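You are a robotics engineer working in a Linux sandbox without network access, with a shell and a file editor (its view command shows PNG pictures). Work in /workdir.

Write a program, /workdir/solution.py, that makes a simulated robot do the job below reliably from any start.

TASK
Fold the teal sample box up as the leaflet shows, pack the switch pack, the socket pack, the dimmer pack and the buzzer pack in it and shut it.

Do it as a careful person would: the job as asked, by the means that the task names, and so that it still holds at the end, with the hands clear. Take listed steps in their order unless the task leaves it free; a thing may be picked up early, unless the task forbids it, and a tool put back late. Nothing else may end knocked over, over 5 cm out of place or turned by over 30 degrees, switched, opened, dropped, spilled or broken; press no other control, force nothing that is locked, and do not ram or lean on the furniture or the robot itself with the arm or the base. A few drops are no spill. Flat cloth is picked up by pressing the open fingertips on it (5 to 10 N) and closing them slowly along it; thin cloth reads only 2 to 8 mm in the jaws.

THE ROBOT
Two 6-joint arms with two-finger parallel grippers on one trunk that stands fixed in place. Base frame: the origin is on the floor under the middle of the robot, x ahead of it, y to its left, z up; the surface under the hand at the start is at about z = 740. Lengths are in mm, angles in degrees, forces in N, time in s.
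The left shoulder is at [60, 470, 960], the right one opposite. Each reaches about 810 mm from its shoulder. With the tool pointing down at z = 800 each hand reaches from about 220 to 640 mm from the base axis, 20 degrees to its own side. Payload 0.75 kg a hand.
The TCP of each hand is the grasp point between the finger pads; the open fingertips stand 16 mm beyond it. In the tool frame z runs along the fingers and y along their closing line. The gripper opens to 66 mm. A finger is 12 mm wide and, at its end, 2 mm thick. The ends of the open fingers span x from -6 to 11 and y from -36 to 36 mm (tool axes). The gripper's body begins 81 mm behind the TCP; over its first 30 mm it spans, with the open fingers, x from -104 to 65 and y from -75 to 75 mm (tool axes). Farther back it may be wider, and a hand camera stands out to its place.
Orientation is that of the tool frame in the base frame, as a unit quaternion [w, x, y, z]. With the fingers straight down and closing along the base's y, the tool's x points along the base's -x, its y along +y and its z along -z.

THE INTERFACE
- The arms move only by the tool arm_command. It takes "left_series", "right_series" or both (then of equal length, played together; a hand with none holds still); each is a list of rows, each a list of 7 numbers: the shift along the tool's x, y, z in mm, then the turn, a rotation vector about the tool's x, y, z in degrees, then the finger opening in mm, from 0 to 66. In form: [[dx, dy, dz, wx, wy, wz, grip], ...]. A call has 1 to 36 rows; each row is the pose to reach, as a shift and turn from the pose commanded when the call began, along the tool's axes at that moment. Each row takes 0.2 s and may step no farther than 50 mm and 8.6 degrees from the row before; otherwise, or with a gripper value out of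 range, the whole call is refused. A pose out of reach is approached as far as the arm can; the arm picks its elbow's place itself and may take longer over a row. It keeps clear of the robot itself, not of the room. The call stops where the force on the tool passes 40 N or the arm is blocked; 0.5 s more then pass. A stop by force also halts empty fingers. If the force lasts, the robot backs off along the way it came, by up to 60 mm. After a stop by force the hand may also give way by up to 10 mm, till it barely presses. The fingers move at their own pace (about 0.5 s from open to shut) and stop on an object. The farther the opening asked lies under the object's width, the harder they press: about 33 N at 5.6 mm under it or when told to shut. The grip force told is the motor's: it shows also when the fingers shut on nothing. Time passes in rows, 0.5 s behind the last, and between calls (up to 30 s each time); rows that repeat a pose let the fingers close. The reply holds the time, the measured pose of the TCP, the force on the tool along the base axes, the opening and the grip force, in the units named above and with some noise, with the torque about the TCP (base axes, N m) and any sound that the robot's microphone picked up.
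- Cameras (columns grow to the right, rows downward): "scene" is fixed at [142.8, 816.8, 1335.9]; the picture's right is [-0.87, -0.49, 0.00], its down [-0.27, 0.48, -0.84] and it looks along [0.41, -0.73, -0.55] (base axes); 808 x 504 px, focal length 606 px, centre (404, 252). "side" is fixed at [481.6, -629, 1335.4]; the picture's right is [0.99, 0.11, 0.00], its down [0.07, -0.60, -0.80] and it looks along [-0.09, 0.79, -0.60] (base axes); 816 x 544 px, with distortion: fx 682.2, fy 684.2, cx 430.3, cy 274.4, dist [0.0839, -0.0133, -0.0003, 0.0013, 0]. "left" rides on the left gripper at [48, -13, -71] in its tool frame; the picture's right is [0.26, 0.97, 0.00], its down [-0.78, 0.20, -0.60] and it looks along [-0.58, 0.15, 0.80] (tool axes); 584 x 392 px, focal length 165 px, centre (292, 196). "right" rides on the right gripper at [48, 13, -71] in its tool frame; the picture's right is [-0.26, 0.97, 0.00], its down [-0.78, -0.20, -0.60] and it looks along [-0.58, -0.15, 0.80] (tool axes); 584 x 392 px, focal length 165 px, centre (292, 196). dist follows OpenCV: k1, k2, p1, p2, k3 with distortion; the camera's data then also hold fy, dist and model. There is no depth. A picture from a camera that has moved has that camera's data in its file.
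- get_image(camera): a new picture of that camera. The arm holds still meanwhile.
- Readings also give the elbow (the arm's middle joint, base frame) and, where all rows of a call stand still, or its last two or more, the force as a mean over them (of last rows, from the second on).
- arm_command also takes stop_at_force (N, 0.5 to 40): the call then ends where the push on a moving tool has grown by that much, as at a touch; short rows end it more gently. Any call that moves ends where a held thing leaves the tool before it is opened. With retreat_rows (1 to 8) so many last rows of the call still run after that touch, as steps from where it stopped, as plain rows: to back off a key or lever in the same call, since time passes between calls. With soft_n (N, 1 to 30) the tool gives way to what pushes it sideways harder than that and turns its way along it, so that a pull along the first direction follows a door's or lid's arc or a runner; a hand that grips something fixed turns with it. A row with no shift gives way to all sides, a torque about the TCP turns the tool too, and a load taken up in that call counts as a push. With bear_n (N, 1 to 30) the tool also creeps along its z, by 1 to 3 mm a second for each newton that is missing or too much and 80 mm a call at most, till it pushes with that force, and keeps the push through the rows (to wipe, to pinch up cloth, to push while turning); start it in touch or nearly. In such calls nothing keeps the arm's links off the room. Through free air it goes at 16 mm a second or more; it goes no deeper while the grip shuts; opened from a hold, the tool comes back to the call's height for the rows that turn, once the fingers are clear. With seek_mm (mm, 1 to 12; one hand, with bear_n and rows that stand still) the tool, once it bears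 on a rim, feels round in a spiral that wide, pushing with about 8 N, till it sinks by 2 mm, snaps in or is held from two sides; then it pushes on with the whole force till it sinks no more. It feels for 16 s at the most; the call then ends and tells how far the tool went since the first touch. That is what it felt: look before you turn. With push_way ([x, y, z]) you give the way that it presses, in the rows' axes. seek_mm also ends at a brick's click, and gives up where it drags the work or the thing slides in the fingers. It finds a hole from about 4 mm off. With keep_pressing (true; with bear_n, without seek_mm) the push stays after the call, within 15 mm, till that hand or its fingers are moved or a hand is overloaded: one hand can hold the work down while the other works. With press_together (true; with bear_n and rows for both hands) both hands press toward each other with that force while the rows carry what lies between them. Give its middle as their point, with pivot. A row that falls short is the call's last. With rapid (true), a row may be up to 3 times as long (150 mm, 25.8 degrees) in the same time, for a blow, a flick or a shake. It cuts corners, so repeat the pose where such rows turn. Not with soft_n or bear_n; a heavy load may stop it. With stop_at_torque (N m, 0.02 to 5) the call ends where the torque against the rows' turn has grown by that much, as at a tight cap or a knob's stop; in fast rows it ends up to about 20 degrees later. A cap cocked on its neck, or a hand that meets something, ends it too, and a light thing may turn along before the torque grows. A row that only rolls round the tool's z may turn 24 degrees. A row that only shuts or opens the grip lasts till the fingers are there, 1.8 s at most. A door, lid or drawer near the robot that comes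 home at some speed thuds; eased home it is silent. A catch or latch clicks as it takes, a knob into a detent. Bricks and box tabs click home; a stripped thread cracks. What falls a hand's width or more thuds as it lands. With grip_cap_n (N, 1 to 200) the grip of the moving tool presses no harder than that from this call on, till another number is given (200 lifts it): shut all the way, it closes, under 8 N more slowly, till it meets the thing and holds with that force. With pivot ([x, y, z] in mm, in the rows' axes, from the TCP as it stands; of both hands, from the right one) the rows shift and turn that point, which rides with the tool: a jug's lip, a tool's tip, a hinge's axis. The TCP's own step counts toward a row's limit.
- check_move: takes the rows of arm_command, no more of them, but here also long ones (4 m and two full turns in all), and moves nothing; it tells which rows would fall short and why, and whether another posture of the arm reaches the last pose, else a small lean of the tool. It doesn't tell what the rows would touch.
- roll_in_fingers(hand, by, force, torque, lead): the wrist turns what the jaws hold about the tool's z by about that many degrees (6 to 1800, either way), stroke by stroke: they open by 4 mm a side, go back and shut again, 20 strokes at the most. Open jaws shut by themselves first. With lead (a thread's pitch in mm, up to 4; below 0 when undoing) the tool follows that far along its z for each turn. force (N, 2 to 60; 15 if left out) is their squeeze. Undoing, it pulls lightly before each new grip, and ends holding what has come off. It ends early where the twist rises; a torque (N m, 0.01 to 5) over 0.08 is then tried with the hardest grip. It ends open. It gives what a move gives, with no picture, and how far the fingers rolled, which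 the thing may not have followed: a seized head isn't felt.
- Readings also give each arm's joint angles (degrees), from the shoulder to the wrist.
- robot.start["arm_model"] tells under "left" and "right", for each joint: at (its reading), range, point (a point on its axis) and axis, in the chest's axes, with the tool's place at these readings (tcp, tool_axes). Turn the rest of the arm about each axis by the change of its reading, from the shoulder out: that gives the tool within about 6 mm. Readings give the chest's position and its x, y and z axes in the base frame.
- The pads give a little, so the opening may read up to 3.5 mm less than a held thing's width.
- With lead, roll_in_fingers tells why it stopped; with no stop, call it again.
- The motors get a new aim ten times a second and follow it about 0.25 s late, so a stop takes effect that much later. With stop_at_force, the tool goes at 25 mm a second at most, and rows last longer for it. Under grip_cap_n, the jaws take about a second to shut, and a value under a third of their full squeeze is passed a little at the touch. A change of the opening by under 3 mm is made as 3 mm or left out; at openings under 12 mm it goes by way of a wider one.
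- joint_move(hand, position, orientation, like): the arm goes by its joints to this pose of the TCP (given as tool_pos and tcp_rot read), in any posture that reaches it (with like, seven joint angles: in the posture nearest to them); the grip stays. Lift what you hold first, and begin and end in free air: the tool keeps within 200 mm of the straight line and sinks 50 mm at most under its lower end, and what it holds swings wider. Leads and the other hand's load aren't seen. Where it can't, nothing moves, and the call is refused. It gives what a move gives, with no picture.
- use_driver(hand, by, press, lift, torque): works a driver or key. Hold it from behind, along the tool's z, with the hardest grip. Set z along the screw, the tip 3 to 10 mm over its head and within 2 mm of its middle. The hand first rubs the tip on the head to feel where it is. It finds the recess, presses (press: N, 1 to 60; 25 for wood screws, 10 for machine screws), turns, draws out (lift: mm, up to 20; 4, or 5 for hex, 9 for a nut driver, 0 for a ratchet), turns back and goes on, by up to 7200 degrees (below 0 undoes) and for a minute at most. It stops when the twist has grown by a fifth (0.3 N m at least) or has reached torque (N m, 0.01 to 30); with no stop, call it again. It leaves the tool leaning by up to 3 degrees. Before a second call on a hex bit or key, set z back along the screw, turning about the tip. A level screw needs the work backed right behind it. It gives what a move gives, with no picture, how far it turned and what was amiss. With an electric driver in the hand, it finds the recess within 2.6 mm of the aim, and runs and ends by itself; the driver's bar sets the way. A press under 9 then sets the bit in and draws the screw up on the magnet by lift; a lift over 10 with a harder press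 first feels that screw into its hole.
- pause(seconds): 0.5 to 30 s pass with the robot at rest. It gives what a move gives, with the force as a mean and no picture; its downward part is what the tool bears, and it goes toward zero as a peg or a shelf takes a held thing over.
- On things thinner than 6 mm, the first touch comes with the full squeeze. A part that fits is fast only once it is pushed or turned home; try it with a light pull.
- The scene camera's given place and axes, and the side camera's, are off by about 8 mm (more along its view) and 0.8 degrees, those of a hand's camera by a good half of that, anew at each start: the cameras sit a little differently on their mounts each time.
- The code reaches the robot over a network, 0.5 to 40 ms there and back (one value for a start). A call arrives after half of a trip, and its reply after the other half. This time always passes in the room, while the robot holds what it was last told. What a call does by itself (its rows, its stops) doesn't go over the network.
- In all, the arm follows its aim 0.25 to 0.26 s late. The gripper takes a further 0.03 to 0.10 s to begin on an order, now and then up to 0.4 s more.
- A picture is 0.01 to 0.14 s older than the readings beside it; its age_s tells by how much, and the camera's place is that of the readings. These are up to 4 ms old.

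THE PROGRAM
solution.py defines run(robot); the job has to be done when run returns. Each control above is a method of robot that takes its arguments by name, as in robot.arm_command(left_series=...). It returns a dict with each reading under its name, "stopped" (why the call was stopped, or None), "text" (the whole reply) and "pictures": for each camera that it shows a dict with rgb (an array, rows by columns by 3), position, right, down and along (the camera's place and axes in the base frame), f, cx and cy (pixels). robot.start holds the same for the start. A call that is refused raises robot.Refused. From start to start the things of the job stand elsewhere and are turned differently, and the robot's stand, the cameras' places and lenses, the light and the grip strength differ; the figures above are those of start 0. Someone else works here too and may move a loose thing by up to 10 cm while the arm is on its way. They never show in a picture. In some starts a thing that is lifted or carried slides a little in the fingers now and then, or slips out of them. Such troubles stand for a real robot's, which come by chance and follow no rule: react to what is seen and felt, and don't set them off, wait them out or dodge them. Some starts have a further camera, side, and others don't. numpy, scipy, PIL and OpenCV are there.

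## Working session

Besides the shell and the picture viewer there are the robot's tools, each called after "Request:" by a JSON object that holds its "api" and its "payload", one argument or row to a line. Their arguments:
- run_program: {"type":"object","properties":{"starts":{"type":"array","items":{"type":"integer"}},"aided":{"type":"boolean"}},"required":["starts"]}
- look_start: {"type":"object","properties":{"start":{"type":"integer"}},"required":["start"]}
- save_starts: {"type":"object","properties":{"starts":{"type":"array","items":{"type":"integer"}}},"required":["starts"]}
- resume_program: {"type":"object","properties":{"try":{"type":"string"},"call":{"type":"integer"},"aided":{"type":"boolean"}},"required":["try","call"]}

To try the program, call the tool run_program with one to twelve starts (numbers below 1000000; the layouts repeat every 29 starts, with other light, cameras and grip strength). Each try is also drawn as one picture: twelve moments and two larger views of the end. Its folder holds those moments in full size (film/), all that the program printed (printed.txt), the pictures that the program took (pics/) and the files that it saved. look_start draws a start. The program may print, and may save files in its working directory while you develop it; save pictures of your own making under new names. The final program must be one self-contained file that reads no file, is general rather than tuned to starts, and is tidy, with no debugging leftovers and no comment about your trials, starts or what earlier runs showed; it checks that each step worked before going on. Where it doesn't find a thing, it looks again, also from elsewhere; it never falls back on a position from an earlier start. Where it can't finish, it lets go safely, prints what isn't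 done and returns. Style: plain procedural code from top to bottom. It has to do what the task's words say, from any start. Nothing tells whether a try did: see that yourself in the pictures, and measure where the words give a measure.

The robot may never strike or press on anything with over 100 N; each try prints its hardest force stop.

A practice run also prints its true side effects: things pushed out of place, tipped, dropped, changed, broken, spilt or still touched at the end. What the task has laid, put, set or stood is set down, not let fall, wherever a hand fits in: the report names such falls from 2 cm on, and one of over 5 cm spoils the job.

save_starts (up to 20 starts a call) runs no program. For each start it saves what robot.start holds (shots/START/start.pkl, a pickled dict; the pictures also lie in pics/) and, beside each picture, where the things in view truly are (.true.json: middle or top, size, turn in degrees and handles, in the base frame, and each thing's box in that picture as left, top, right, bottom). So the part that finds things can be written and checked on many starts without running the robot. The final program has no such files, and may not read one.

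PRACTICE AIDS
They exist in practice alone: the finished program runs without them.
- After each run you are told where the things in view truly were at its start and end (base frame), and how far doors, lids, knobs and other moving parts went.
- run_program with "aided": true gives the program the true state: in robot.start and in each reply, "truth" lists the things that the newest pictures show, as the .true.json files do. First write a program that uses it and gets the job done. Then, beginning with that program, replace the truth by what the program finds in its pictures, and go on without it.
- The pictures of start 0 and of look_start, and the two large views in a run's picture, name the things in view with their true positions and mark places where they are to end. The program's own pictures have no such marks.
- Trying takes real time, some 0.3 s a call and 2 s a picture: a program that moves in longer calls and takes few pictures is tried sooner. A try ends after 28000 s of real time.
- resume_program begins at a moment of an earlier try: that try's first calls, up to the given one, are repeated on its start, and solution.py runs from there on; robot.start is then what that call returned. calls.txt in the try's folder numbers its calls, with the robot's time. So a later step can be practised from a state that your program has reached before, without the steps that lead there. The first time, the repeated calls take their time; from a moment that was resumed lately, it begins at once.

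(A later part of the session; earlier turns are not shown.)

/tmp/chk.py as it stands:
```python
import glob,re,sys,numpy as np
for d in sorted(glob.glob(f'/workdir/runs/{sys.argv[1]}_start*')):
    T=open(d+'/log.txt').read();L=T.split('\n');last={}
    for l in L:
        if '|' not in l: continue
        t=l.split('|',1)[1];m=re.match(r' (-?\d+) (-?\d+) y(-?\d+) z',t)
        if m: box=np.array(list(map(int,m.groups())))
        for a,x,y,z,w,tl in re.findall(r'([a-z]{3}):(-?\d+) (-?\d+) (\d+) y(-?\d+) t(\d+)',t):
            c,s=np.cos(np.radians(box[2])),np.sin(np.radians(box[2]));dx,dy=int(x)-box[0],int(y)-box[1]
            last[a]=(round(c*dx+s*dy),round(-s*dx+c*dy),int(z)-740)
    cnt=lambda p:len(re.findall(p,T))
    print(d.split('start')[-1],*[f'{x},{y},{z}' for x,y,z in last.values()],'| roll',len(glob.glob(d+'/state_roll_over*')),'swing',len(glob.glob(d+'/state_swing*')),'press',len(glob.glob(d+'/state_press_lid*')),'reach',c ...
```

```bash
cd /workdir; ls; wc -l src/*.py; diff -rq src src_bak_075 | head
```

```text
dev
pics
runs
shots
solution.py
src
src_bak_052
src_bak_056
src_bak_057
src_bak_059
src_bak_061
src_bak_063
src_bak_064
src_bak_065
src_bak_067
src_bak_068
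src_bak_071
src_bak_075
start0
tmp
   218 src/a_base.py
   153 src/b_move.py
   255 src/c_model.py
   406 src/d_see.py
    41 src/dry.py
   498 src/e_plan.py
     4 src/ed.py
    14 src/exp_drag.py
    16 src/exp_drop.py
    36 src/exp_lift.py
   298 src/f_find.py
   684 src/g_skill.py
    38 src/h_main.py
    12 src/mk.py
    18 src/ov.py
    25 src/rv.py
    37 src/study.py
    87 src/z_dev.py
  2840 total
```

```bash
cd /workdir/src; grep -n "^def " h_main.py g_skill.py e_plan.py
```

```text
h_main.py:11:def hands_clear():
h_main.py:25:def run(robot):
g_skill.py:3:def on_box(pose):
g_skill.py:7:def come_to(hand, pose):
g_skill.py:18:def pinch(hand, pose, thickest, force):
g_skill.py:26:def take(name, hand, grip):
g_skill.py:53:def holds_pack(hand, grip):
g_skill.py:57:def move_pack(hand, grip, spot, height):
g_skill.py:65:def set_down(hand, grip, spot, height):
g_skill.py:80:def carry(name, hand, grip, goal):
g_skill.py:113:def drag(name, hand, way, goal):
g_skill.py:131:def put_aside(name, avoided):
g_skill.py:140:def slide_box(struck, legs):
g_skill.py:162:def make_room(steps, needed=1):
g_skill.py:174:def plan_for(step):
g_skill.py:199:def hold_down(hand, way, pose_at, force):
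g_skill.py:212:def make_way(hand, helper_pose):
g_skill.py:222:def lever(name, hand, way, start, end):
g_skill.py:272:def is_raised(name):
g_skill.py:277:def fold_panel(name):
g_skill.py:301:def fold_sides():
g_skill.py:308:def fold_ear(name):
g_skill.py:338:def ear_angle(name, hand, way):
g_skill.py:344:def lift_front(hand, way):
g_skill.py:356:def roll_over(hand, way):
g_skill.py:370:def squeeze_shut(hand, way, push):
g_skill.py:380:def press_top(hand, top, forces):
g_skill.py:389:def seat_tabs(hand, way):
g_skill.py:420:def roll_front():
g_skill.py:454:def press_tabs(hand, way, aside=0):
g_skill.py:467:def mind_tabs():
g_skill.py:474:def press_tabs_home():
g_skill.py:486:def tip_tray(step, angles):
g_skill.py:511:def fold_back_wall():
g_skill.py:523:def lay_lid(name):
g_skill.py:537:def fold_lid_parts():
g_skill.py:549:def next_move(name):
g_skill.py:565:def open_the_way(name):
g_skill.py:579:def pack_in(name):
g_skill.py:596:def swing_start():
g_skill.py:602:def get_behind_lid(hand, way, helper):
g_skill.py:616:def swing_lid(hand, way):
g_skill.py:627:def tuck_flap(hand, way, helper):
g_skill.py:643:def press_lid(hand, way, y, opening):
g_skill.py:650:def is_shut(hand, way):
g_skill.py:660:def shut_lid():
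e_plan.py:21:def leaflet_distance(points):
e_plan.py:30:def stance_of(name):
e_plan.py:34:def is_tipped(name):
e_plan.py:38:def pack_distance(points, name):
e_plan.py:43:def room(hand, p, R, opening, packs):
e_plan.py:56:def balls_as_read(hand, p, R, opening):
e_plan.py:61:def stroke_room(hand, poses, spot, packs):
e_plan.py:68:def strokes(ways, poses_of, cost_of=lambda way: 0):
e_plan.py:73:def presses(points, azimuths, leans, *cuboids):
e_plan.py:86:def choices(step):
e_plan.py:138:def last_strokes(name):
e_plan.py:145:def over_table(poses, spot):
e_plan.py:150:def best_way(step, spot, packs, least=ENOUGH, only=None):
e_plan.py:188:def between(a, b):
e_plan.py:193:def box_room(spots):
e_plan.py:203:def leaning(name):
e_plan.py:208:def wall_grip(spots, packs=()):
e_plan.py:222:def route_to(goal):
e_plan.py:245:def swept_by(legs):
e_plan.py:249:def can_clear(names, avoided):
e_plan.py:260:def roomy_steps(steps, spot, least=ROOMY):
e_plan.py:277:def better_spot(steps, needed):
e_plan.py:299:def stroke_balls(step, hand, way, helper):
e_plan.py:306:def card_now():
e_plan.py:310:def on_floor(spot):
e_plan.py:315:def is_inside(spot):
e_plan.py:319:def finger_points(p, R, opening):
e_plan.py:327:def room_inside(points):
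e_plan.py:337:def grip_height(name):
e_plan.py:343:def grip_poses(grips, spots, height=0, spare=12):
e_plan.py:350:def room_at_pack(hand, p, R, opening, name, fingers=()):
e_plan.py:362:def grip_scores(hand, grips, spots, name, height=0):
e_plan.py:370:def pick_scores(hand, grips, name):
e_plan.py:380:def grips_for(name):
e_plan.py:389:def best_carry(name, goals, grips, price=0):
e_plan.py:407:def free_places():
e_plan.py:420:def free_spots(name, avoided=np.zeros((0, 3)), spare=16):
e_plan.py:431:def aside_move(name, avoided):
e_plan.py:442:def drag_move(name):
e_plan.py:465:def path_room(hand, q, opening):
e_plan.py:479:def free_path(hand, goal):
```

```bash
cd /workdir/src; sed -n 520,684p g_skill.py; cat h_main.py
```

```text
        raise GiveUp("the back wall does not stay up")


def lay_lid(name):
    """Have the tray tipped so that the lid lies on the table, at a spot where a hand reaches this part of the lid."""
    for _ in range(3):
        if not roomy_steps([name], S["box"], ENOUGH)[0]:
            if S["angles"]["floor"] > 5:
                tip_tray("tip down", (0,))
            make_room(["tip down", *LID_PARTS[LID_PARTS.index(name):]], 2)
        if is_raised(name):
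            tip_tray("tip down", (42,))
        if not is_raised(name):
            break
        fold_back_wall()


def fold_lid_parts():
    """Fold the wings and the flap, and set the tray down again."""
    for name in LID_PARTS:
        lay_lid(name)
        fold_panel(name)
    if S["angles"]["floor"] > 5:
        tip_tray("tip down", (0,))
    press_tabs_home()


# ---------------------------------------------------------------- packing and shutting

def next_move(name):
    """The (hand, grip, goal) that takes a pack into the box, or else to a spot from where that can be done."""
    places = free_places()
    if not len(places):
        raise GiveUp(f"the box has no room left for the {name}")
    reach = {hand: grip_scores(hand, BOX_GRIPS, places, name) > 0 for hand in HANDS}
    move = not is_tipped(name) and best_carry(name, places, BOX_GRIPS, 4 * sum(reach[hand].any(1) for hand in HANDS))
    if move:
        return move
    spots = free_spots(name)
    onward = np.max([np.where(reach[hand].any(0), grip_scores(hand, BOX_GRIPS, spots, name), -99).max(1)
                     for hand in HANDS], 0)
    good = (onward > 14) | is_tipped(name) | is_inside(S["packs"][name])
    return best_carry(name, spots[good], grips_for(name), -onward[good].clip(0))


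def open_the_way(name):
    """Give a hand room to take a pack, and slide the box to where that hand reaches into it."""
    for hand in HANDS:
        if pick_scores(hand, grips_for(name), name).max() > 0:
            make_room(["pack by the " + hand])
            return
    spot = S["packs"][name]
    near = [other for other in S["packs"] if other != name and norm((S["packs"][other] - spot)[:2]) < 130]
    if not (near and put_aside(near[0], placed(grid((-60, 60), (-60, 60), [15]), spot))) and not is_inside(spot):
        move = drag_move(name)
        if move:
            drag(name, *move)


def pack_in(name):
    """Put a pack in the box, and see that it lies flat in its place. One that has fallen is taken up again."""
    if not S["packed"]:
        make_room(["pack", "lid"], 2)
    for attempt in range(12):
        move = next_move(name)
        done = move and carry(name, *move)
        spot, (size, floor) = S["packs"][name], stance_of(name)
        in_place = done and size is PACK and norm((spot - move[2])[:2]) < 9
        if is_inside(spot) and floor + size[2] < 46 and (in_place or not move or attempt > 6):
            S["packed"][name] = on_floor(S["packs"].pop(name))
            return
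        if not move:
            open_the_way(name)
    raise GiveUp(f"the {name} cannot be brought into the box")


def swing_start():
    """The angles of the back wall and the lid, and the place on the lid, at which its swing begins."""
    back, lid = S["angles"]["back wall"] - 9, np.clip(S["angles"]["lid"] - 5, 0, 45)
    return back, lid, 110 if lid < 15 else max(22, (42 - 50 * sin(back)) / sin(back + lid))


def get_behind_lid(hand, way, helper):
    """Set the other hand before the box, so that it cannot slide, and this one behind the lid."""
    behind = shifted(lid_pose(way, *swing_start()), [0, 40, 0])
    make_way(hand, guide_pose(helper, -75, 35))
    if not come_to(OTHER[hand], guide_pose(helper, -85, 110)):
        return False
    go(OTHER[hand], [on_box(guide_pose(helper, y, z)) for y, z in ((-85, 110), (-82, 35), (-75, 35))])
    S["holding"] = OTHER[hand], helper
    if not come_to(hand, shifted(behind, 95 * EZ)):
        return False
    go(hand, [on_box(behind)])
    return True


def swing_lid(hand, way):
    """Stand the back wall up and swing the lid over. Whether the rear finger gets down behind the back wall."""
    back, lid, along = swing_start()
    rising = [(angle, lid, along) for angle in np.linspace(back, 90, 12)]
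    go(hand, [on_box(lid_pose(way, *row)) for row in (*rising, *np.linspace(rising[-1], (90, 55, 58), 11))],
       touching=True)
    go(hand, [on_box(corner_pose(way, 36, 6))], hold=1, touching=True)
    S["holding"] = None
    return tip_of(measured(hand), way[0])[2] < TABLE + 49


def tuck_flap(hand, way, helper):
    """Bring the lid down from its back corner, while the other hand guides the flap in behind the front wall."""
    other = OTHER[hand]
    go(other, [on_box(guide_pose(helper, *point)) for point in ((-90, 45), (-120, 85), (-115, 125))])
    go(hand, [on_box(corner_pose(way, 37))], touching=True)
    go(other, [on_box(guide_pose(helper, -96, 115))])
    settle(other, 2)
    go(other, [on_box(guide_pose(helper, -48, 82))], step=10, touching=True)
    for tilt, point in ((33, (-50, 73)), (30, (-52, 66)), (27, (-54, 63))):
        go(other, [on_box(guide_pose(helper, *point))], touching=True)
        go(hand, [on_box(corner_pose(way, tilt))], touching=True)
    go(other, [on_box(guide_pose(helper, *point)) for point in ((-100, 75), (-130, 110))])
    go(hand, [on_box(corner_pose(way, 13))], hold=2, touching=True)
    press_lid(hand, way, 14, 66)


def press_lid(hand, way, y, opening):
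    """Press the lid home with the front fingertip, and come off it gently."""
    go(hand, [on_box(lid_hand(way, y, 52.5, 4, opening, -1))], push=-1.5 * EZ, hold=2, step=5)
    go(hand, [on_box(lid_hand(way, y + 2, z, 4, opening, -1)) for z in (53, 54.5, 56, 58, 61, 65, 70, 80)
              for _ in range(2)], touching=True)


def is_shut(hand, way):
    """Look at the lid from behind, where the least gap shows."""
    travel(hand, on_box(shifted(corner_pose(way, 37), [0, 90, 60])))
    known, locked = S["angles"], S["locked"]
    S.update(angles={**known, **SHUT}, locked=[name for name in NAMES if name != "lid"])
    fit = track_box(look(hand), S["box"], {"lid": 6})
    S.update(angles=known, locked=locked)
    return fit is not None and fit["share"] > 0.58 and fit["angles"]["lid"] > 85


def shut_lid():
    """Shut the lid, and press it down again till it is seen to stay."""
    for _ in range(7):
        hand, way, helper = plan_for("lid")
        y = next((y for y in (-30, -15, 0) if stroke_room(
            hand, stacked(lid_hand(way, y, z, 4, 0, -1) for z in (53, 120)), S["box"], ()) > ROOMY), 14)
        if S["angles"]["back wall"] + S["angles"]["lid"] >= 160:
            if not come_to(hand, lid_hand(way, y, 120, 4, 0, -1)):
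                continue
        elif not get_behind_lid(hand, way, helper):
            continue
        elif swing_lid(hand, way):
            tuck_flap(hand, way, helper)
            S["angles"].update(SHUT)
        else:
            go(hand, [shifted(wanted(hand), rot(2, S["box"][2]) @ [0, 60, up]) for up in (60, 180)])
        if S["angles"]["back wall"] + S["angles"]["lid"] >= 160:
            go(hand, [on_box(lid_hand(way, y, 85, 4, 0, -1))], hold=2)
            settle(hand, 1.5)
            press_lid(hand, way, y, 0)
            if is_shut(hand, way):
                return
        see_box(hand, {"lid": 6}, [SHUT] + [{"back wall": back, "lid": lid, "flap": flap} for back, lid, flap in (
            (87, 72, 98), (72, 55, 60), (52, 52, 60), (33, 10, 60), (14, 60, 60))], higher=110)
    raise GiveUp("the lid does not stay shut")
# ---------------------------------------------------------------- the job

WORK = [*SIDES, *EARS, "inner wall", "roll", "tip up", *LID_PARTS, "tip down", "press", "pack", "lid"]
STEPS = [("find the things", look_round, ()), ("fold the sides up", fold_sides, ()),
         *((f"turn the {name} in", fold_ear, (name,)) for name in EARS),
         ("roll the front wall over", roll_front, ()), ("fold the back wall up", fold_back_wall, ()),
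         ("fold the lid's wings and flap", fold_lid_parts, ()),
         *((f"put the {name} in", pack_in, (name,)) for name in PACK_COLOURS), ("shut the lid", shut_lid, ())]


def hands_clear():
    """Set down what a hand carries, open each hand where it is, lift it and take it out of the way."""
    S["holding"] = None
    for hand in HANDS:
        if len(S[hand]["cargo"]):
            go(hand, [shifted(wanted(hand), (TABLE + 12 - tip_of(wanted(hand))[2]) * EZ)], stop_at_force=15)
            S[hand]["cargo"] = np.zeros((0, 3))
        p, R, opening = measured(hand)
        if tip_of((p, R, opening))[2] < TABLE + 100:
            go(hand, [(p + height * EZ, R, min(opening + 12, 66)) for height in (1, 1, 1, 80)])
    for hand in HANDS:
        rest(hand)


def run(robot):
    S["robot"] = robot
    todo = list(STEPS)
    try:
        while todo:
            _, action, arguments = todo[0]
            action(*arguments)
            todo.pop(0)
    except (GiveUp, robot.Refused) as reason:
        print(f"Stopped: {reason}. Not done: " + "; ".join(step[0] for step in todo) + ".")
    try:
        hands_clear()
    except (GiveUp, robot.Refused) as reason:
        print(f"The hands stay above the table: {reason}.")
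```

```bash
cd /workdir/src; cat f_find.py
```

```text
# ---------------------------------------------------------------- going places and looking

# Ways to look at the box: height of the fingertips, lean toward the shoulder and across that, roll about the fingers.
LOOKOUTS = [(125, 0, 0, 0), (85, 35, 20, -70), (75, 35, -25, 30), (85, -10, 20, 70), (75, 12, -25, -30),
            (95, 12, 12, 100)]
TRAY_TILTS = [(0, 0), (0, 18), (0, 33), (26, 26), (34, 34), (42, 42)]  # how the floor and the back wall may rest


def travel(hand, goal, carrying=False):
    """Take a hand through free air to a pose, the other one away if it is in the way. False if a load slips out."""
    other = OTHER[hand]
    for attempt in range(8):
        path, margin = free_path(hand, goal)
        if margin < -3 and not at_rest(other) and not is_holding(other) and (
                goal is not REST[hand] or free_path(other, REST[other])[1] > margin):
            rest(other)
            path, margin = free_path(hand, goal)
        if margin < -15:
            if attempt > 2:
                raise GiveUp(f"the {hand} hand has no free way")
            back_off(hand)
            continue
        if go(hand, path, step=46, turn=8, carrying=carrying):
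            return True
        if carrying and "left the tool" in (S["reply"]["stopped"] or ""):
            return False
        if not is_stretched(hand):
            back_off(hand)
    raise GiveUp(f"the {hand} hand is blocked")


def is_stretched(hand):
    """Whether an arm is so straight that its joints' friction alone may read as a force that stops it."""
    return inverse(hand, *wanted(hand)[:2])[1] > 570 and "force" in (S["reply"]["stopped"] or "")


def back_off(hand):
    """Take a hand up a little, and away from the other arm if that is close; if it is overhead, only away."""
    mine, other = (balls_as_read(either, *wanted(either)) for either in (hand, OTHER[hand]))
    gaps = gaps_between(mine, other) - RADII[:, None] - RADII
    i, j = np.unravel_index(gaps.argmin(), gaps.shape)
    away = unit(mine[i] - other[j]) * (gaps[i, j] < 10)
    aside = away * [1, 1, 0] / max(norm(away[:2]), 0.01)
    go(hand, [shifted(wanted(hand), 28 * EZ * (away[2] > -0.5) + 32 * aside)], step=46)


def at_rest(hand):
    return norm(wanted(hand)[0] - REST[hand][0]) < 20


def is_holding(hand):
    return S["holding"] is not None and S["holding"][0] == hand


def let_up():
    """The hand that holds the box down comes off it."""
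    if S["holding"]:
        hand, S["holding"] = S["holding"][0], None
        pose = wanted(hand)
        go(hand, [shifted(pose, 8 * EZ), shifted(pose, 35 * EZ - 40 * pose[1][:, 2])])


def rest(hand):
    if is_holding(hand):
        let_up()
    if not at_rest(hand):
        travel(hand, REST[hand])


def lookout(hand, point, style):
    """A pose of this style from which the hand's camera sees a point of the table, as near to it as there is room."""
    height, lean, sway, roll = style
    out = unit((point - SHOULDER[hand]) * [1, 1, 0])
    across = np.cross(EZ, out) * SIDE[hand]
    R = frame(out * np.tan(np.radians(lean + 15 * (hand == "right"))) + across * np.tan(np.radians(sway)) - EZ,
              across * SIDE[hand]) @ rot(2, roll * SIDE[hand])
    for back, up in sorted(grid(range(-100, 201, 25), (0, 40, 80)), key=lambda offset: np.abs(offset).sum()):
        p = point - back * out + (height + up) * EZ - R @ TIP
        q, stretch, _ = inverse(hand, p, R)
        if stretch < 590 and path_room(hand, q[None], 66)[0] > 15:
            return p, R, 66
    return None


def find_box(views):
    """The spot near the last one at which the box, folded as it is, fits these pictures best."""
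    evidence = [box_evidence(view, S["angles"], S["box"]) for view in views]
    return best_spot(evidence, S["box"] + grid(*[range(-126, 127, 18)] * 2, range(-36, 37, 9)), 18, 9)[0]


def apart(a, b):
    """How far the box's rim moves between two spots."""
    return norm(np.subtract(a, b)[:2]) + 2 * abs(wrap(a[2] - b[2]))


def sight_pack(view, name, misfit):
    """The pack as find_pack gives it, if it shows this clearly and is not too far from a hand's camera."""
    found = find_pack(view, name, STANCES) if name in S["stance"] else find_pack(view, name)
    near = found and (view["camera"] not in HANDS or norm(found[1][:2] - view["at"][:2]) < 330)
    return found if near and found[0] < misfit else None


def note_packs(view):
    """Take over the places of those packs on the table that show clearly in a picture and are not where they were."""
    for name in S["packs"].keys() - S["stance"].keys():
        found = sight_pack(view, name, 1.5)
        if found and norm((found[1] - S["packs"][name])[:2]) > 18:
            S["packs"][name] = found[1]


def see_box(hand, unsure=(), guesses=({},), higher=25):
    """Look at the box, from elsewhere if need be. unsure: how far creases may be off; guesses: how they may stand."""
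    unsure, known = dict(unsure), S["angles"]
    if known["floor"] > 10 and len(guesses) == 1:
        guesses = [{}, {"floor": 0, "back wall": known["back wall"] - 3}]
    for attempt, style in enumerate(LOOKOUTS):
        view, fits = look(hand), []
        for searching in (False, True):
            for guess in guesses:
                S["angles"] = {**known, **guess}
                fits.append(track_box(view, find_box([view]) if searching else S["box"], unsure))
            S["angles"] = known
            fit = max(filter(None, fits), key=lambda f: f["count"] * f["share"], default=None)
            if fit and fit["share"] > 0.65:
                break
        if fit:
            S["box"] = fit["spot"]
            if all(fit["spread"][(9 + NAMES.index(name),) * 2] < 3 ** 2 for name in unsure) or attempt > 1:
                S["angles"] = {name: a * (name in unsure or abs(a) > 3) for name, a in fit["angles"].items()}
                note_packs(view)
                return
        elif attempt:
            S["box"] = find_box([look(camera) for camera in S["cameras"]])
            if attempt == 1 and S["locked"] and not S["packed"]:
                guesses = [*guesses, *({"floor": tilt, "back wall": back} for tilt, back in TRAY_TILTS)]
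        elif not is_holding(hand):
            go(hand, [shifted(wanted(hand), max(TABLE + 125 + higher - tip_of(wanted(hand))[2], 1) * EZ)])
        pose = lookout(hand, placed([0, 30, 0], S["box"]), (style[0] + higher, *style[1:]))
        if pose:
            travel(hand, pose)
    raise GiveUp("the box cannot be made out")


def look_down(place, height):
    """A view of a place on the table, by the hand that can come nearest to it."""
    poses = [(hand, lookout(hand, np.r_[place, TABLE], (height, 0, 0, 0))) for hand in HANDS]
    hand, pose = min(poses, key=lambda x: norm(tip_of(x[1])[:2] - place) + 10 * at_rest(x[0]) if x[1] else 999)
    if pose:
        travel(hand, pose)
    return look(hand)


def look_for_pack(name, hand=None):
    """Find a pack, first from where this hand is. Whether that one look did it."""
    last = [S["packs"].pop(name)[:2]] if name in S["packs"] else []
    stations, hints, direct = [hand] * bool(hand) + S["cameras"], [], True
    places = last + [S["box"][:2], (400, -130), (520, -200), (300, -130), (400, 150), (400, 330), (560, 100)]
    while stations or places:
        station = (stations or places).pop(0)
        view = look(station) if isinstance(station, str) else look_down(station, 170)
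        found = sight_pack(view, name, 3 if station is hand else 2.5)
        if found:
            S["packs"][name] = found[1]
            if name in S["stance"]:
                if view["at"][2] > TABLE + 240 or norm(found[1][:2] - view["at"][:2]) > 90:
                    direct, found = False, sight_pack(look_down(found[1][:2], 105), name, 3) or found
                S["packs"][name], S["stance"][name] = found[1:]
            return direct
        direct = False
        for place in glimpses(view, name):
            if len(hints) < 5 and all(norm(place - hint) > 30 for hint in hints):
                hints.append(place)
                places.insert(0, place)
    if name in S["stance"]:
        raise GiveUp(f"the {name} cannot be found")
    S["stance"][name] = STANCES[0]
    look_for_pack(name)
    return False


def glance_at_box(hand):
    """Bring the box's spot up to date from where a hand is. Whether the box could be made out."""
    view = look(hand)
    fit = track_box(view, S["box"], {}) or track_box(view, find_box([view]), {})
    if fit:
        S["box"] = fit["spot"]
    return fit is not None


def fit_blank(view, spots):
    """Where a camera stands, going by the flat blank at one of these spots; or None."""
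    fits = []
    for turn, spot in itertools.product([np.zeros(3), *grid(*[(-3, 3)] * 3)], spots):
        turned = {**view, "axes": exp_rot(turn) @ view["axes"]}
        fit = fit_box(turned, spot, FLAT, doubts(0, 10, 3), (30, 24, 16, 10, 5, 3, 3))
        if fit and fit["count"] > 60 and fit["share"] > 0.55:
            fits.append(fit)
            if fit["share"] > 0.85:
                break
    return max(fits, key=lambda f: f["count"] * f["share"], default=None)


def find_blank(views):
    """The flat blank's spot. Where a part of it is hidden it fits several ways round; its edges tell the right one."""
    evidence, found = [box_evidence(view, FLAT, S["box"]) for view in views], []
    for yaw in range(-150, 180, 60):
        spots = grid(range(200, 600, 22), range(-150, 440, 22), range(yaw, yaw + 60, 12))
        spot, score = best_spot(evidence, spots, 22, 12)
        found.append((score, spot))
    found = [spot for _, spot in sorted(found, key=lambda f: -f[0])[:4]]
    fits = [filter(None, (fit_blank(view, [spot]) for view in views)) for spot in found]
    return found[np.argmax([sum(fit["count"] * fit["share"] ** 2 for fit in some) for some in fits])]


def survey(views, spot):
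    """Place the cameras of the first pictures by the blank, then find the packs, the leaflet and the table's edge."""
    fits = [fit_blank(view, [spot]) for view in views]
    views = [fit["view"] if fit else view for fit, view in zip(fits, views)]
    S["fixed"] = {view["camera"]: (view["axes"], view["at"]) for view in views if view["camera"] not in HANDS}
    for name in PACK_COLOURS:
        found = [(f[0] + norm(placed([0, 0, 0], f[1]) - view["at"]) / view["f"][0] + (fit is None), f[1])
                 for view, fit in zip(views, fits) for f in [find_pack(view, name)] if f]
        if found:
            S["packs"][name] = min(found, key=lambda f: f[0])[1]
    views = [view for view, fit in zip(views, fits) if fit] or views
    S["leaflet"], S["edge"] = find_leaflet(views), find_table_edge(views)
    along = unplaced([[*thing[:2], TABLE] for thing in [spot, *S["packs"].values()]], S["edge"])[:, 1]
    S["table's span"] = along.min() - 45, along.max() + 200


def arm_errors(sightings, moved_at):
    """Fit the joints' offsets, the hand cameras' mounts and the blank's spot before and from a sighting on."""
    def misses(x):
        rows = [x[:24] / np.tile([.7, .7, .7, 2.5, 2.5, 2.5, .45, .45, .45, .4, .3, .5], 2), (x - start)[24:] / 60]
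        for k, (hand, q, fit, weights) in enumerate(sightings):
            own, spot = x[:24].reshape(2, 12)[HANDS.index(hand)], x[27:] if k >= moved_at else x[24:27]
            p, R = forward(hand, q + own[:6])
            at = placed(unplaced(p + R @ (S[hand]["mount"] + own[9:]), spot), fit["spot"])
            axes = rot(2, fit["spot"][2] - spot[2]) @ R @ exp_rot(own[6:9]) @ S[hand]["view"]
            rows.append(weights @ np.r_[at - fit["view"]["at"], log_rot(axes @ fit["view"]["axes"].T)])
        return np.concatenate(rows)

    start = np.r_[np.zeros(24), sightings[0][2]["spot"], sightings[-1][2]["spot"]]
    rough = least_squares(misses, start, max_nfev=4).x
    return least_squares(misses, rough, loss="soft_l1", f_scale=2, max_nfev=8)


def calibrate(first_views):
    """Look at the flat blank in many postures, to learn where the hands truly are. Gives the blank's first spot."""
    sightings = []
    for hand, style in [(hand, None) for hand in HANDS] + list(itertools.product(HANDS[::-1], LOOKOUTS)):
        if style:
            rest(OTHER[hand])
            pose = lookout(hand, placed([0, 30, 0], S["box"]), style)
            if pose is None:
                continue
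            travel(hand, pose)
        view = look(hand) if style else first_views[hand]
        fit = fit_blank(view, [S["box"], find_box([view])])
        if style and not fit and not sightings:
            S["box"] = find_blank([view] + [look(camera) for camera in S["cameras"]])
        if fit:
            spread = fit["spread"][3:9, 3:9] * 0.25 + np.diag([.25, .25, .25, .05, .05, .05]) ** 2
            sightings.append((hand, S[hand]["read"], fit, np.linalg.cholesky(np.linalg.inv(spread)).T))
            S["box"] = fit["spot"]
    if {seen[0] for seen in sightings} != set(HANDS):
        raise GiveUp("the flat box cannot be made out")
    errors = arm_errors(sightings, 0)
    first, splits = errors.x[27:], range(1, len(sightings)) if np.abs(errors.fun).max() > 6 else []
    for split in (arm_errors(sightings, k) for k in splits):
        if split.cost + 15 < errors.cost and apart(split.x[24:27], split.x[27:]) > 8:
            errors, first = split, split.x[24:27]
    for hand, own in zip(HANDS, errors.x[:24].reshape(2, 12)):
        S[hand].update(offset=own[:6], view=exp_rot(own[6:9]) @ S[hand]["view"], mount=S[hand]["mount"] + own[9:])
    S["box"] = errors.x[27:]
    return first


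def look_round():
    """Find all things, and learn the arms' errors."""
    start = S["robot"].start
    S.update(reply=start, clicks=0, fixed={}, angles=dict(FLAT), packs={}, stance={}, packed={}, rooms={},
             holding=None, plan=None, locked=(), pinches=0, shunned=set(), box=np.array([400.0, 150, 0]),
             cameras=[camera for camera in start["pictures"] if camera not in HANDS])
    for hand in HANDS:
        mount, view = camera_mount(hand, start["pictures"][hand])
        S[hand] = dict(offset=np.zeros(6), mount=mount, view=view, opening=66, cargo=np.zeros((0, 3)))
        rest_at(hand, joint_reading(start, hand))
        S[hand]["told"] = told_mount(hand, start["pictures"][hand])
    views = {camera: view_of(camera, picture) for camera, picture in start["pictures"].items()}
    S["box"] = find_blank(list(views.values()))
    survey(list(views.values()), S["box"])
    survey(list(views.values()), calibrate(views))
    for name in PACK_COLOURS:
        if name not in S["packs"]:
            look_for_pack(name)
```

```bash
cd /workdir/src; cat lgl.sh; python3 /tmp/chk.py 075 2>&1 | cut -c1-220; sed -n 160,222p g_skill.py
```

```text
#!/bin/bash
# lgl.sh run from to [filter] : log without pack truth and repeated failed tracks
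W=400 bash lg.sh $1 $2 $3 "track [a-z]* None${4:+\|$4}" | sed 's/[a-z]\{3\}:[0-9]* -*[0-9]* [0-9]* y[-0-9]* *t*[0-9]* *//g;' | awk '{if($2=="track"){if($1==p)next;p=$1} print}' | cut -c1-${W:-130}
1056 34,36,18 -34,-13,18 -36,37,18 35,-16,18 | roll 2 swing 1 press 2 reach 0 backoff 0 slip 0 thud 0 takes 10 tips 1
1057 -40,-18,18 38,38,18 -33,36,18 35,-16,18 | roll 1 swing 1 press 2 reach 0 backoff 0 slip 0 thud 0 takes 33 tips 3
1058 -35,-15,18 35,37,18 -36,36,18 32,-19,18 | roll 1 swing 1 press 2 reach 0 backoff 0 slip 0 thud 0 takes 10 tips 2
1059 -36,-13,18 -37,36,18 32,37,18 32,-12,18 | roll 1 swing 1 press 2 reach 0 backoff 0 slip 0 thud 0 takes 8 tips 2
1060 -37,-23,18 -41,36,18 32,35,18 31,-15,18 | roll 1 swing 1 press 2 reach 0 backoff 0 slip 0 thud 0 takes 7 tips 2
1061 -37,-20,18 35,36,18 33,-24,18 -36,33,18 | roll 1 swing 4 press 6 reach 0 backoff 0 slip 1 thud 0 takes 9 tips 2
1062 -37,-17,18 -35,32,18 32,35,18 34,-19,18 | roll 1 swing 1 press 2 reach 0 backoff 0 slip 0 thud 0 takes 11 tips 2
1063 -40,-15,18 -39,35,18 32,37,18 33,-16,18 | roll 1 swing 1 press 2 reach 0 backoff 0 slip 0 thud 0 takes 10 tips 3
1064 -39,-15,18 33,37,18 -36,36,18 31,-17,18 | roll 1 swing 1 press 2 reach 0 backoff 0 slip 0 thud 0 takes 7 tips 2
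1065 -35,38,18 -36,-22,18 32,38,18 31,-16,18 | roll 1 swing 1 press 2 reach 0 backoff 0 slip 0 thud 0 takes 9 tips 2
1077 39,-23,18 -35,-18,18 -38,30,18 33,31,18 | roll 1 swing 1 press 2 reach 2 backoff 0 slip 0 thud 0 takes 5 tips 2
1098 -38,28,18 -37,-22,18 32,-25,18 33,37,18 | roll 1 swing 1 press 2 reach 1 backoff 1 slip 0 thud 0 takes 10 tips 2


def make_room(steps, needed=1):
    """Slide the box, if it has a wall to be taken by, till the first so many of these steps have room."""
    for least in (ROOMY - 3, ENOUGH, ENOUGH, ENOUGH):
        if roomy_steps(steps[:needed], S["box"], least)[0] == needed:
            return
        slides = max(S["angles"][name] for name in SIDES) > GRIPPABLE and S["angles"]["floor"] <= 10
        route = slides and better_spot(steps, needed)
        if not route or roomy_steps(steps, route[1][-1][-1])[0] <= roomy_steps(steps, S["box"], least)[0]:
            return
        slide_box(*route)


def plan_for(step):
    """The hand, its way and the other hand's way for a step. Packs that are in the way are put aside."""
    if S["plan"] is None or S["plan"][0] != step or apart(S["plan"][1], S["box"]) > 20:
        make_room(WORK[WORK.index(step):WORK.index("roll") + 1] or WORK[WORK.index(step):])
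        for _ in range(4):
            way = best_way(step, S["box"], S["packs"])
            tight = way or best_way(step, S["box"], (), 0) or best_way(step, S["box"], (), -6)
            if tight is None:
                raise GiveUp(f"no hand reaches the box for the {step}")
            balls = stroke_balls(step, *tight[2:])
            gaps = {name: (pack_distance(balls, name) - RADII[:balls.shape[1]]).min() for name in S["packs"]}
            if way or min(gaps.values(), default=0) >= 0:
                break
            let_up()
            if not put_aside(min(gaps, key=gaps.get), balls.reshape(-1, 3)):
                raise GiveUp(f"a pack is in the way for the {step} and cannot be moved")
        S["plan"] = step, S["box"], tight[2:]
    hand, way, helper = S["plan"][2]
    if S["holding"] != (OTHER[hand], helper):
        let_up()
    if helper is None:
        rest(OTHER[hand])
    return hand, way, helper


def hold_down(hand, way, pose_at, force):
    """Let a hand press the box on the table; pose_at gives its pose at a height. False if the box has been moved."""
    if S["holding"] != (hand, way):
        if not come_to(hand, pose_at(75)):
            return False
        go(hand, [on_box(pose_at(60)), on_box(pose_at(5))])
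        settle(hand, 1.5)
    if not np.any(S[hand]["load"]):
        go(hand, [on_box(pose_at(1))], push=-force * EZ)
    S["holding"] = hand, way
    return True


def make_way(hand, helper_pose):
    """Send the working hand away if it is where the helping hand has to go."""
    if not is_holding(OTHER[hand]):
        poses = stacked([on_box(helper_pose), on_box(shifted(helper_pose, 75 * EZ))])
        if ball_gap(arm_balls(OTHER[hand], *poses), arm_balls(hand, *wanted(hand))) < 15:
            rest(hand)


# ---------------------------------------------------------------- folding

def lever(name, hand, way, start, end):
```

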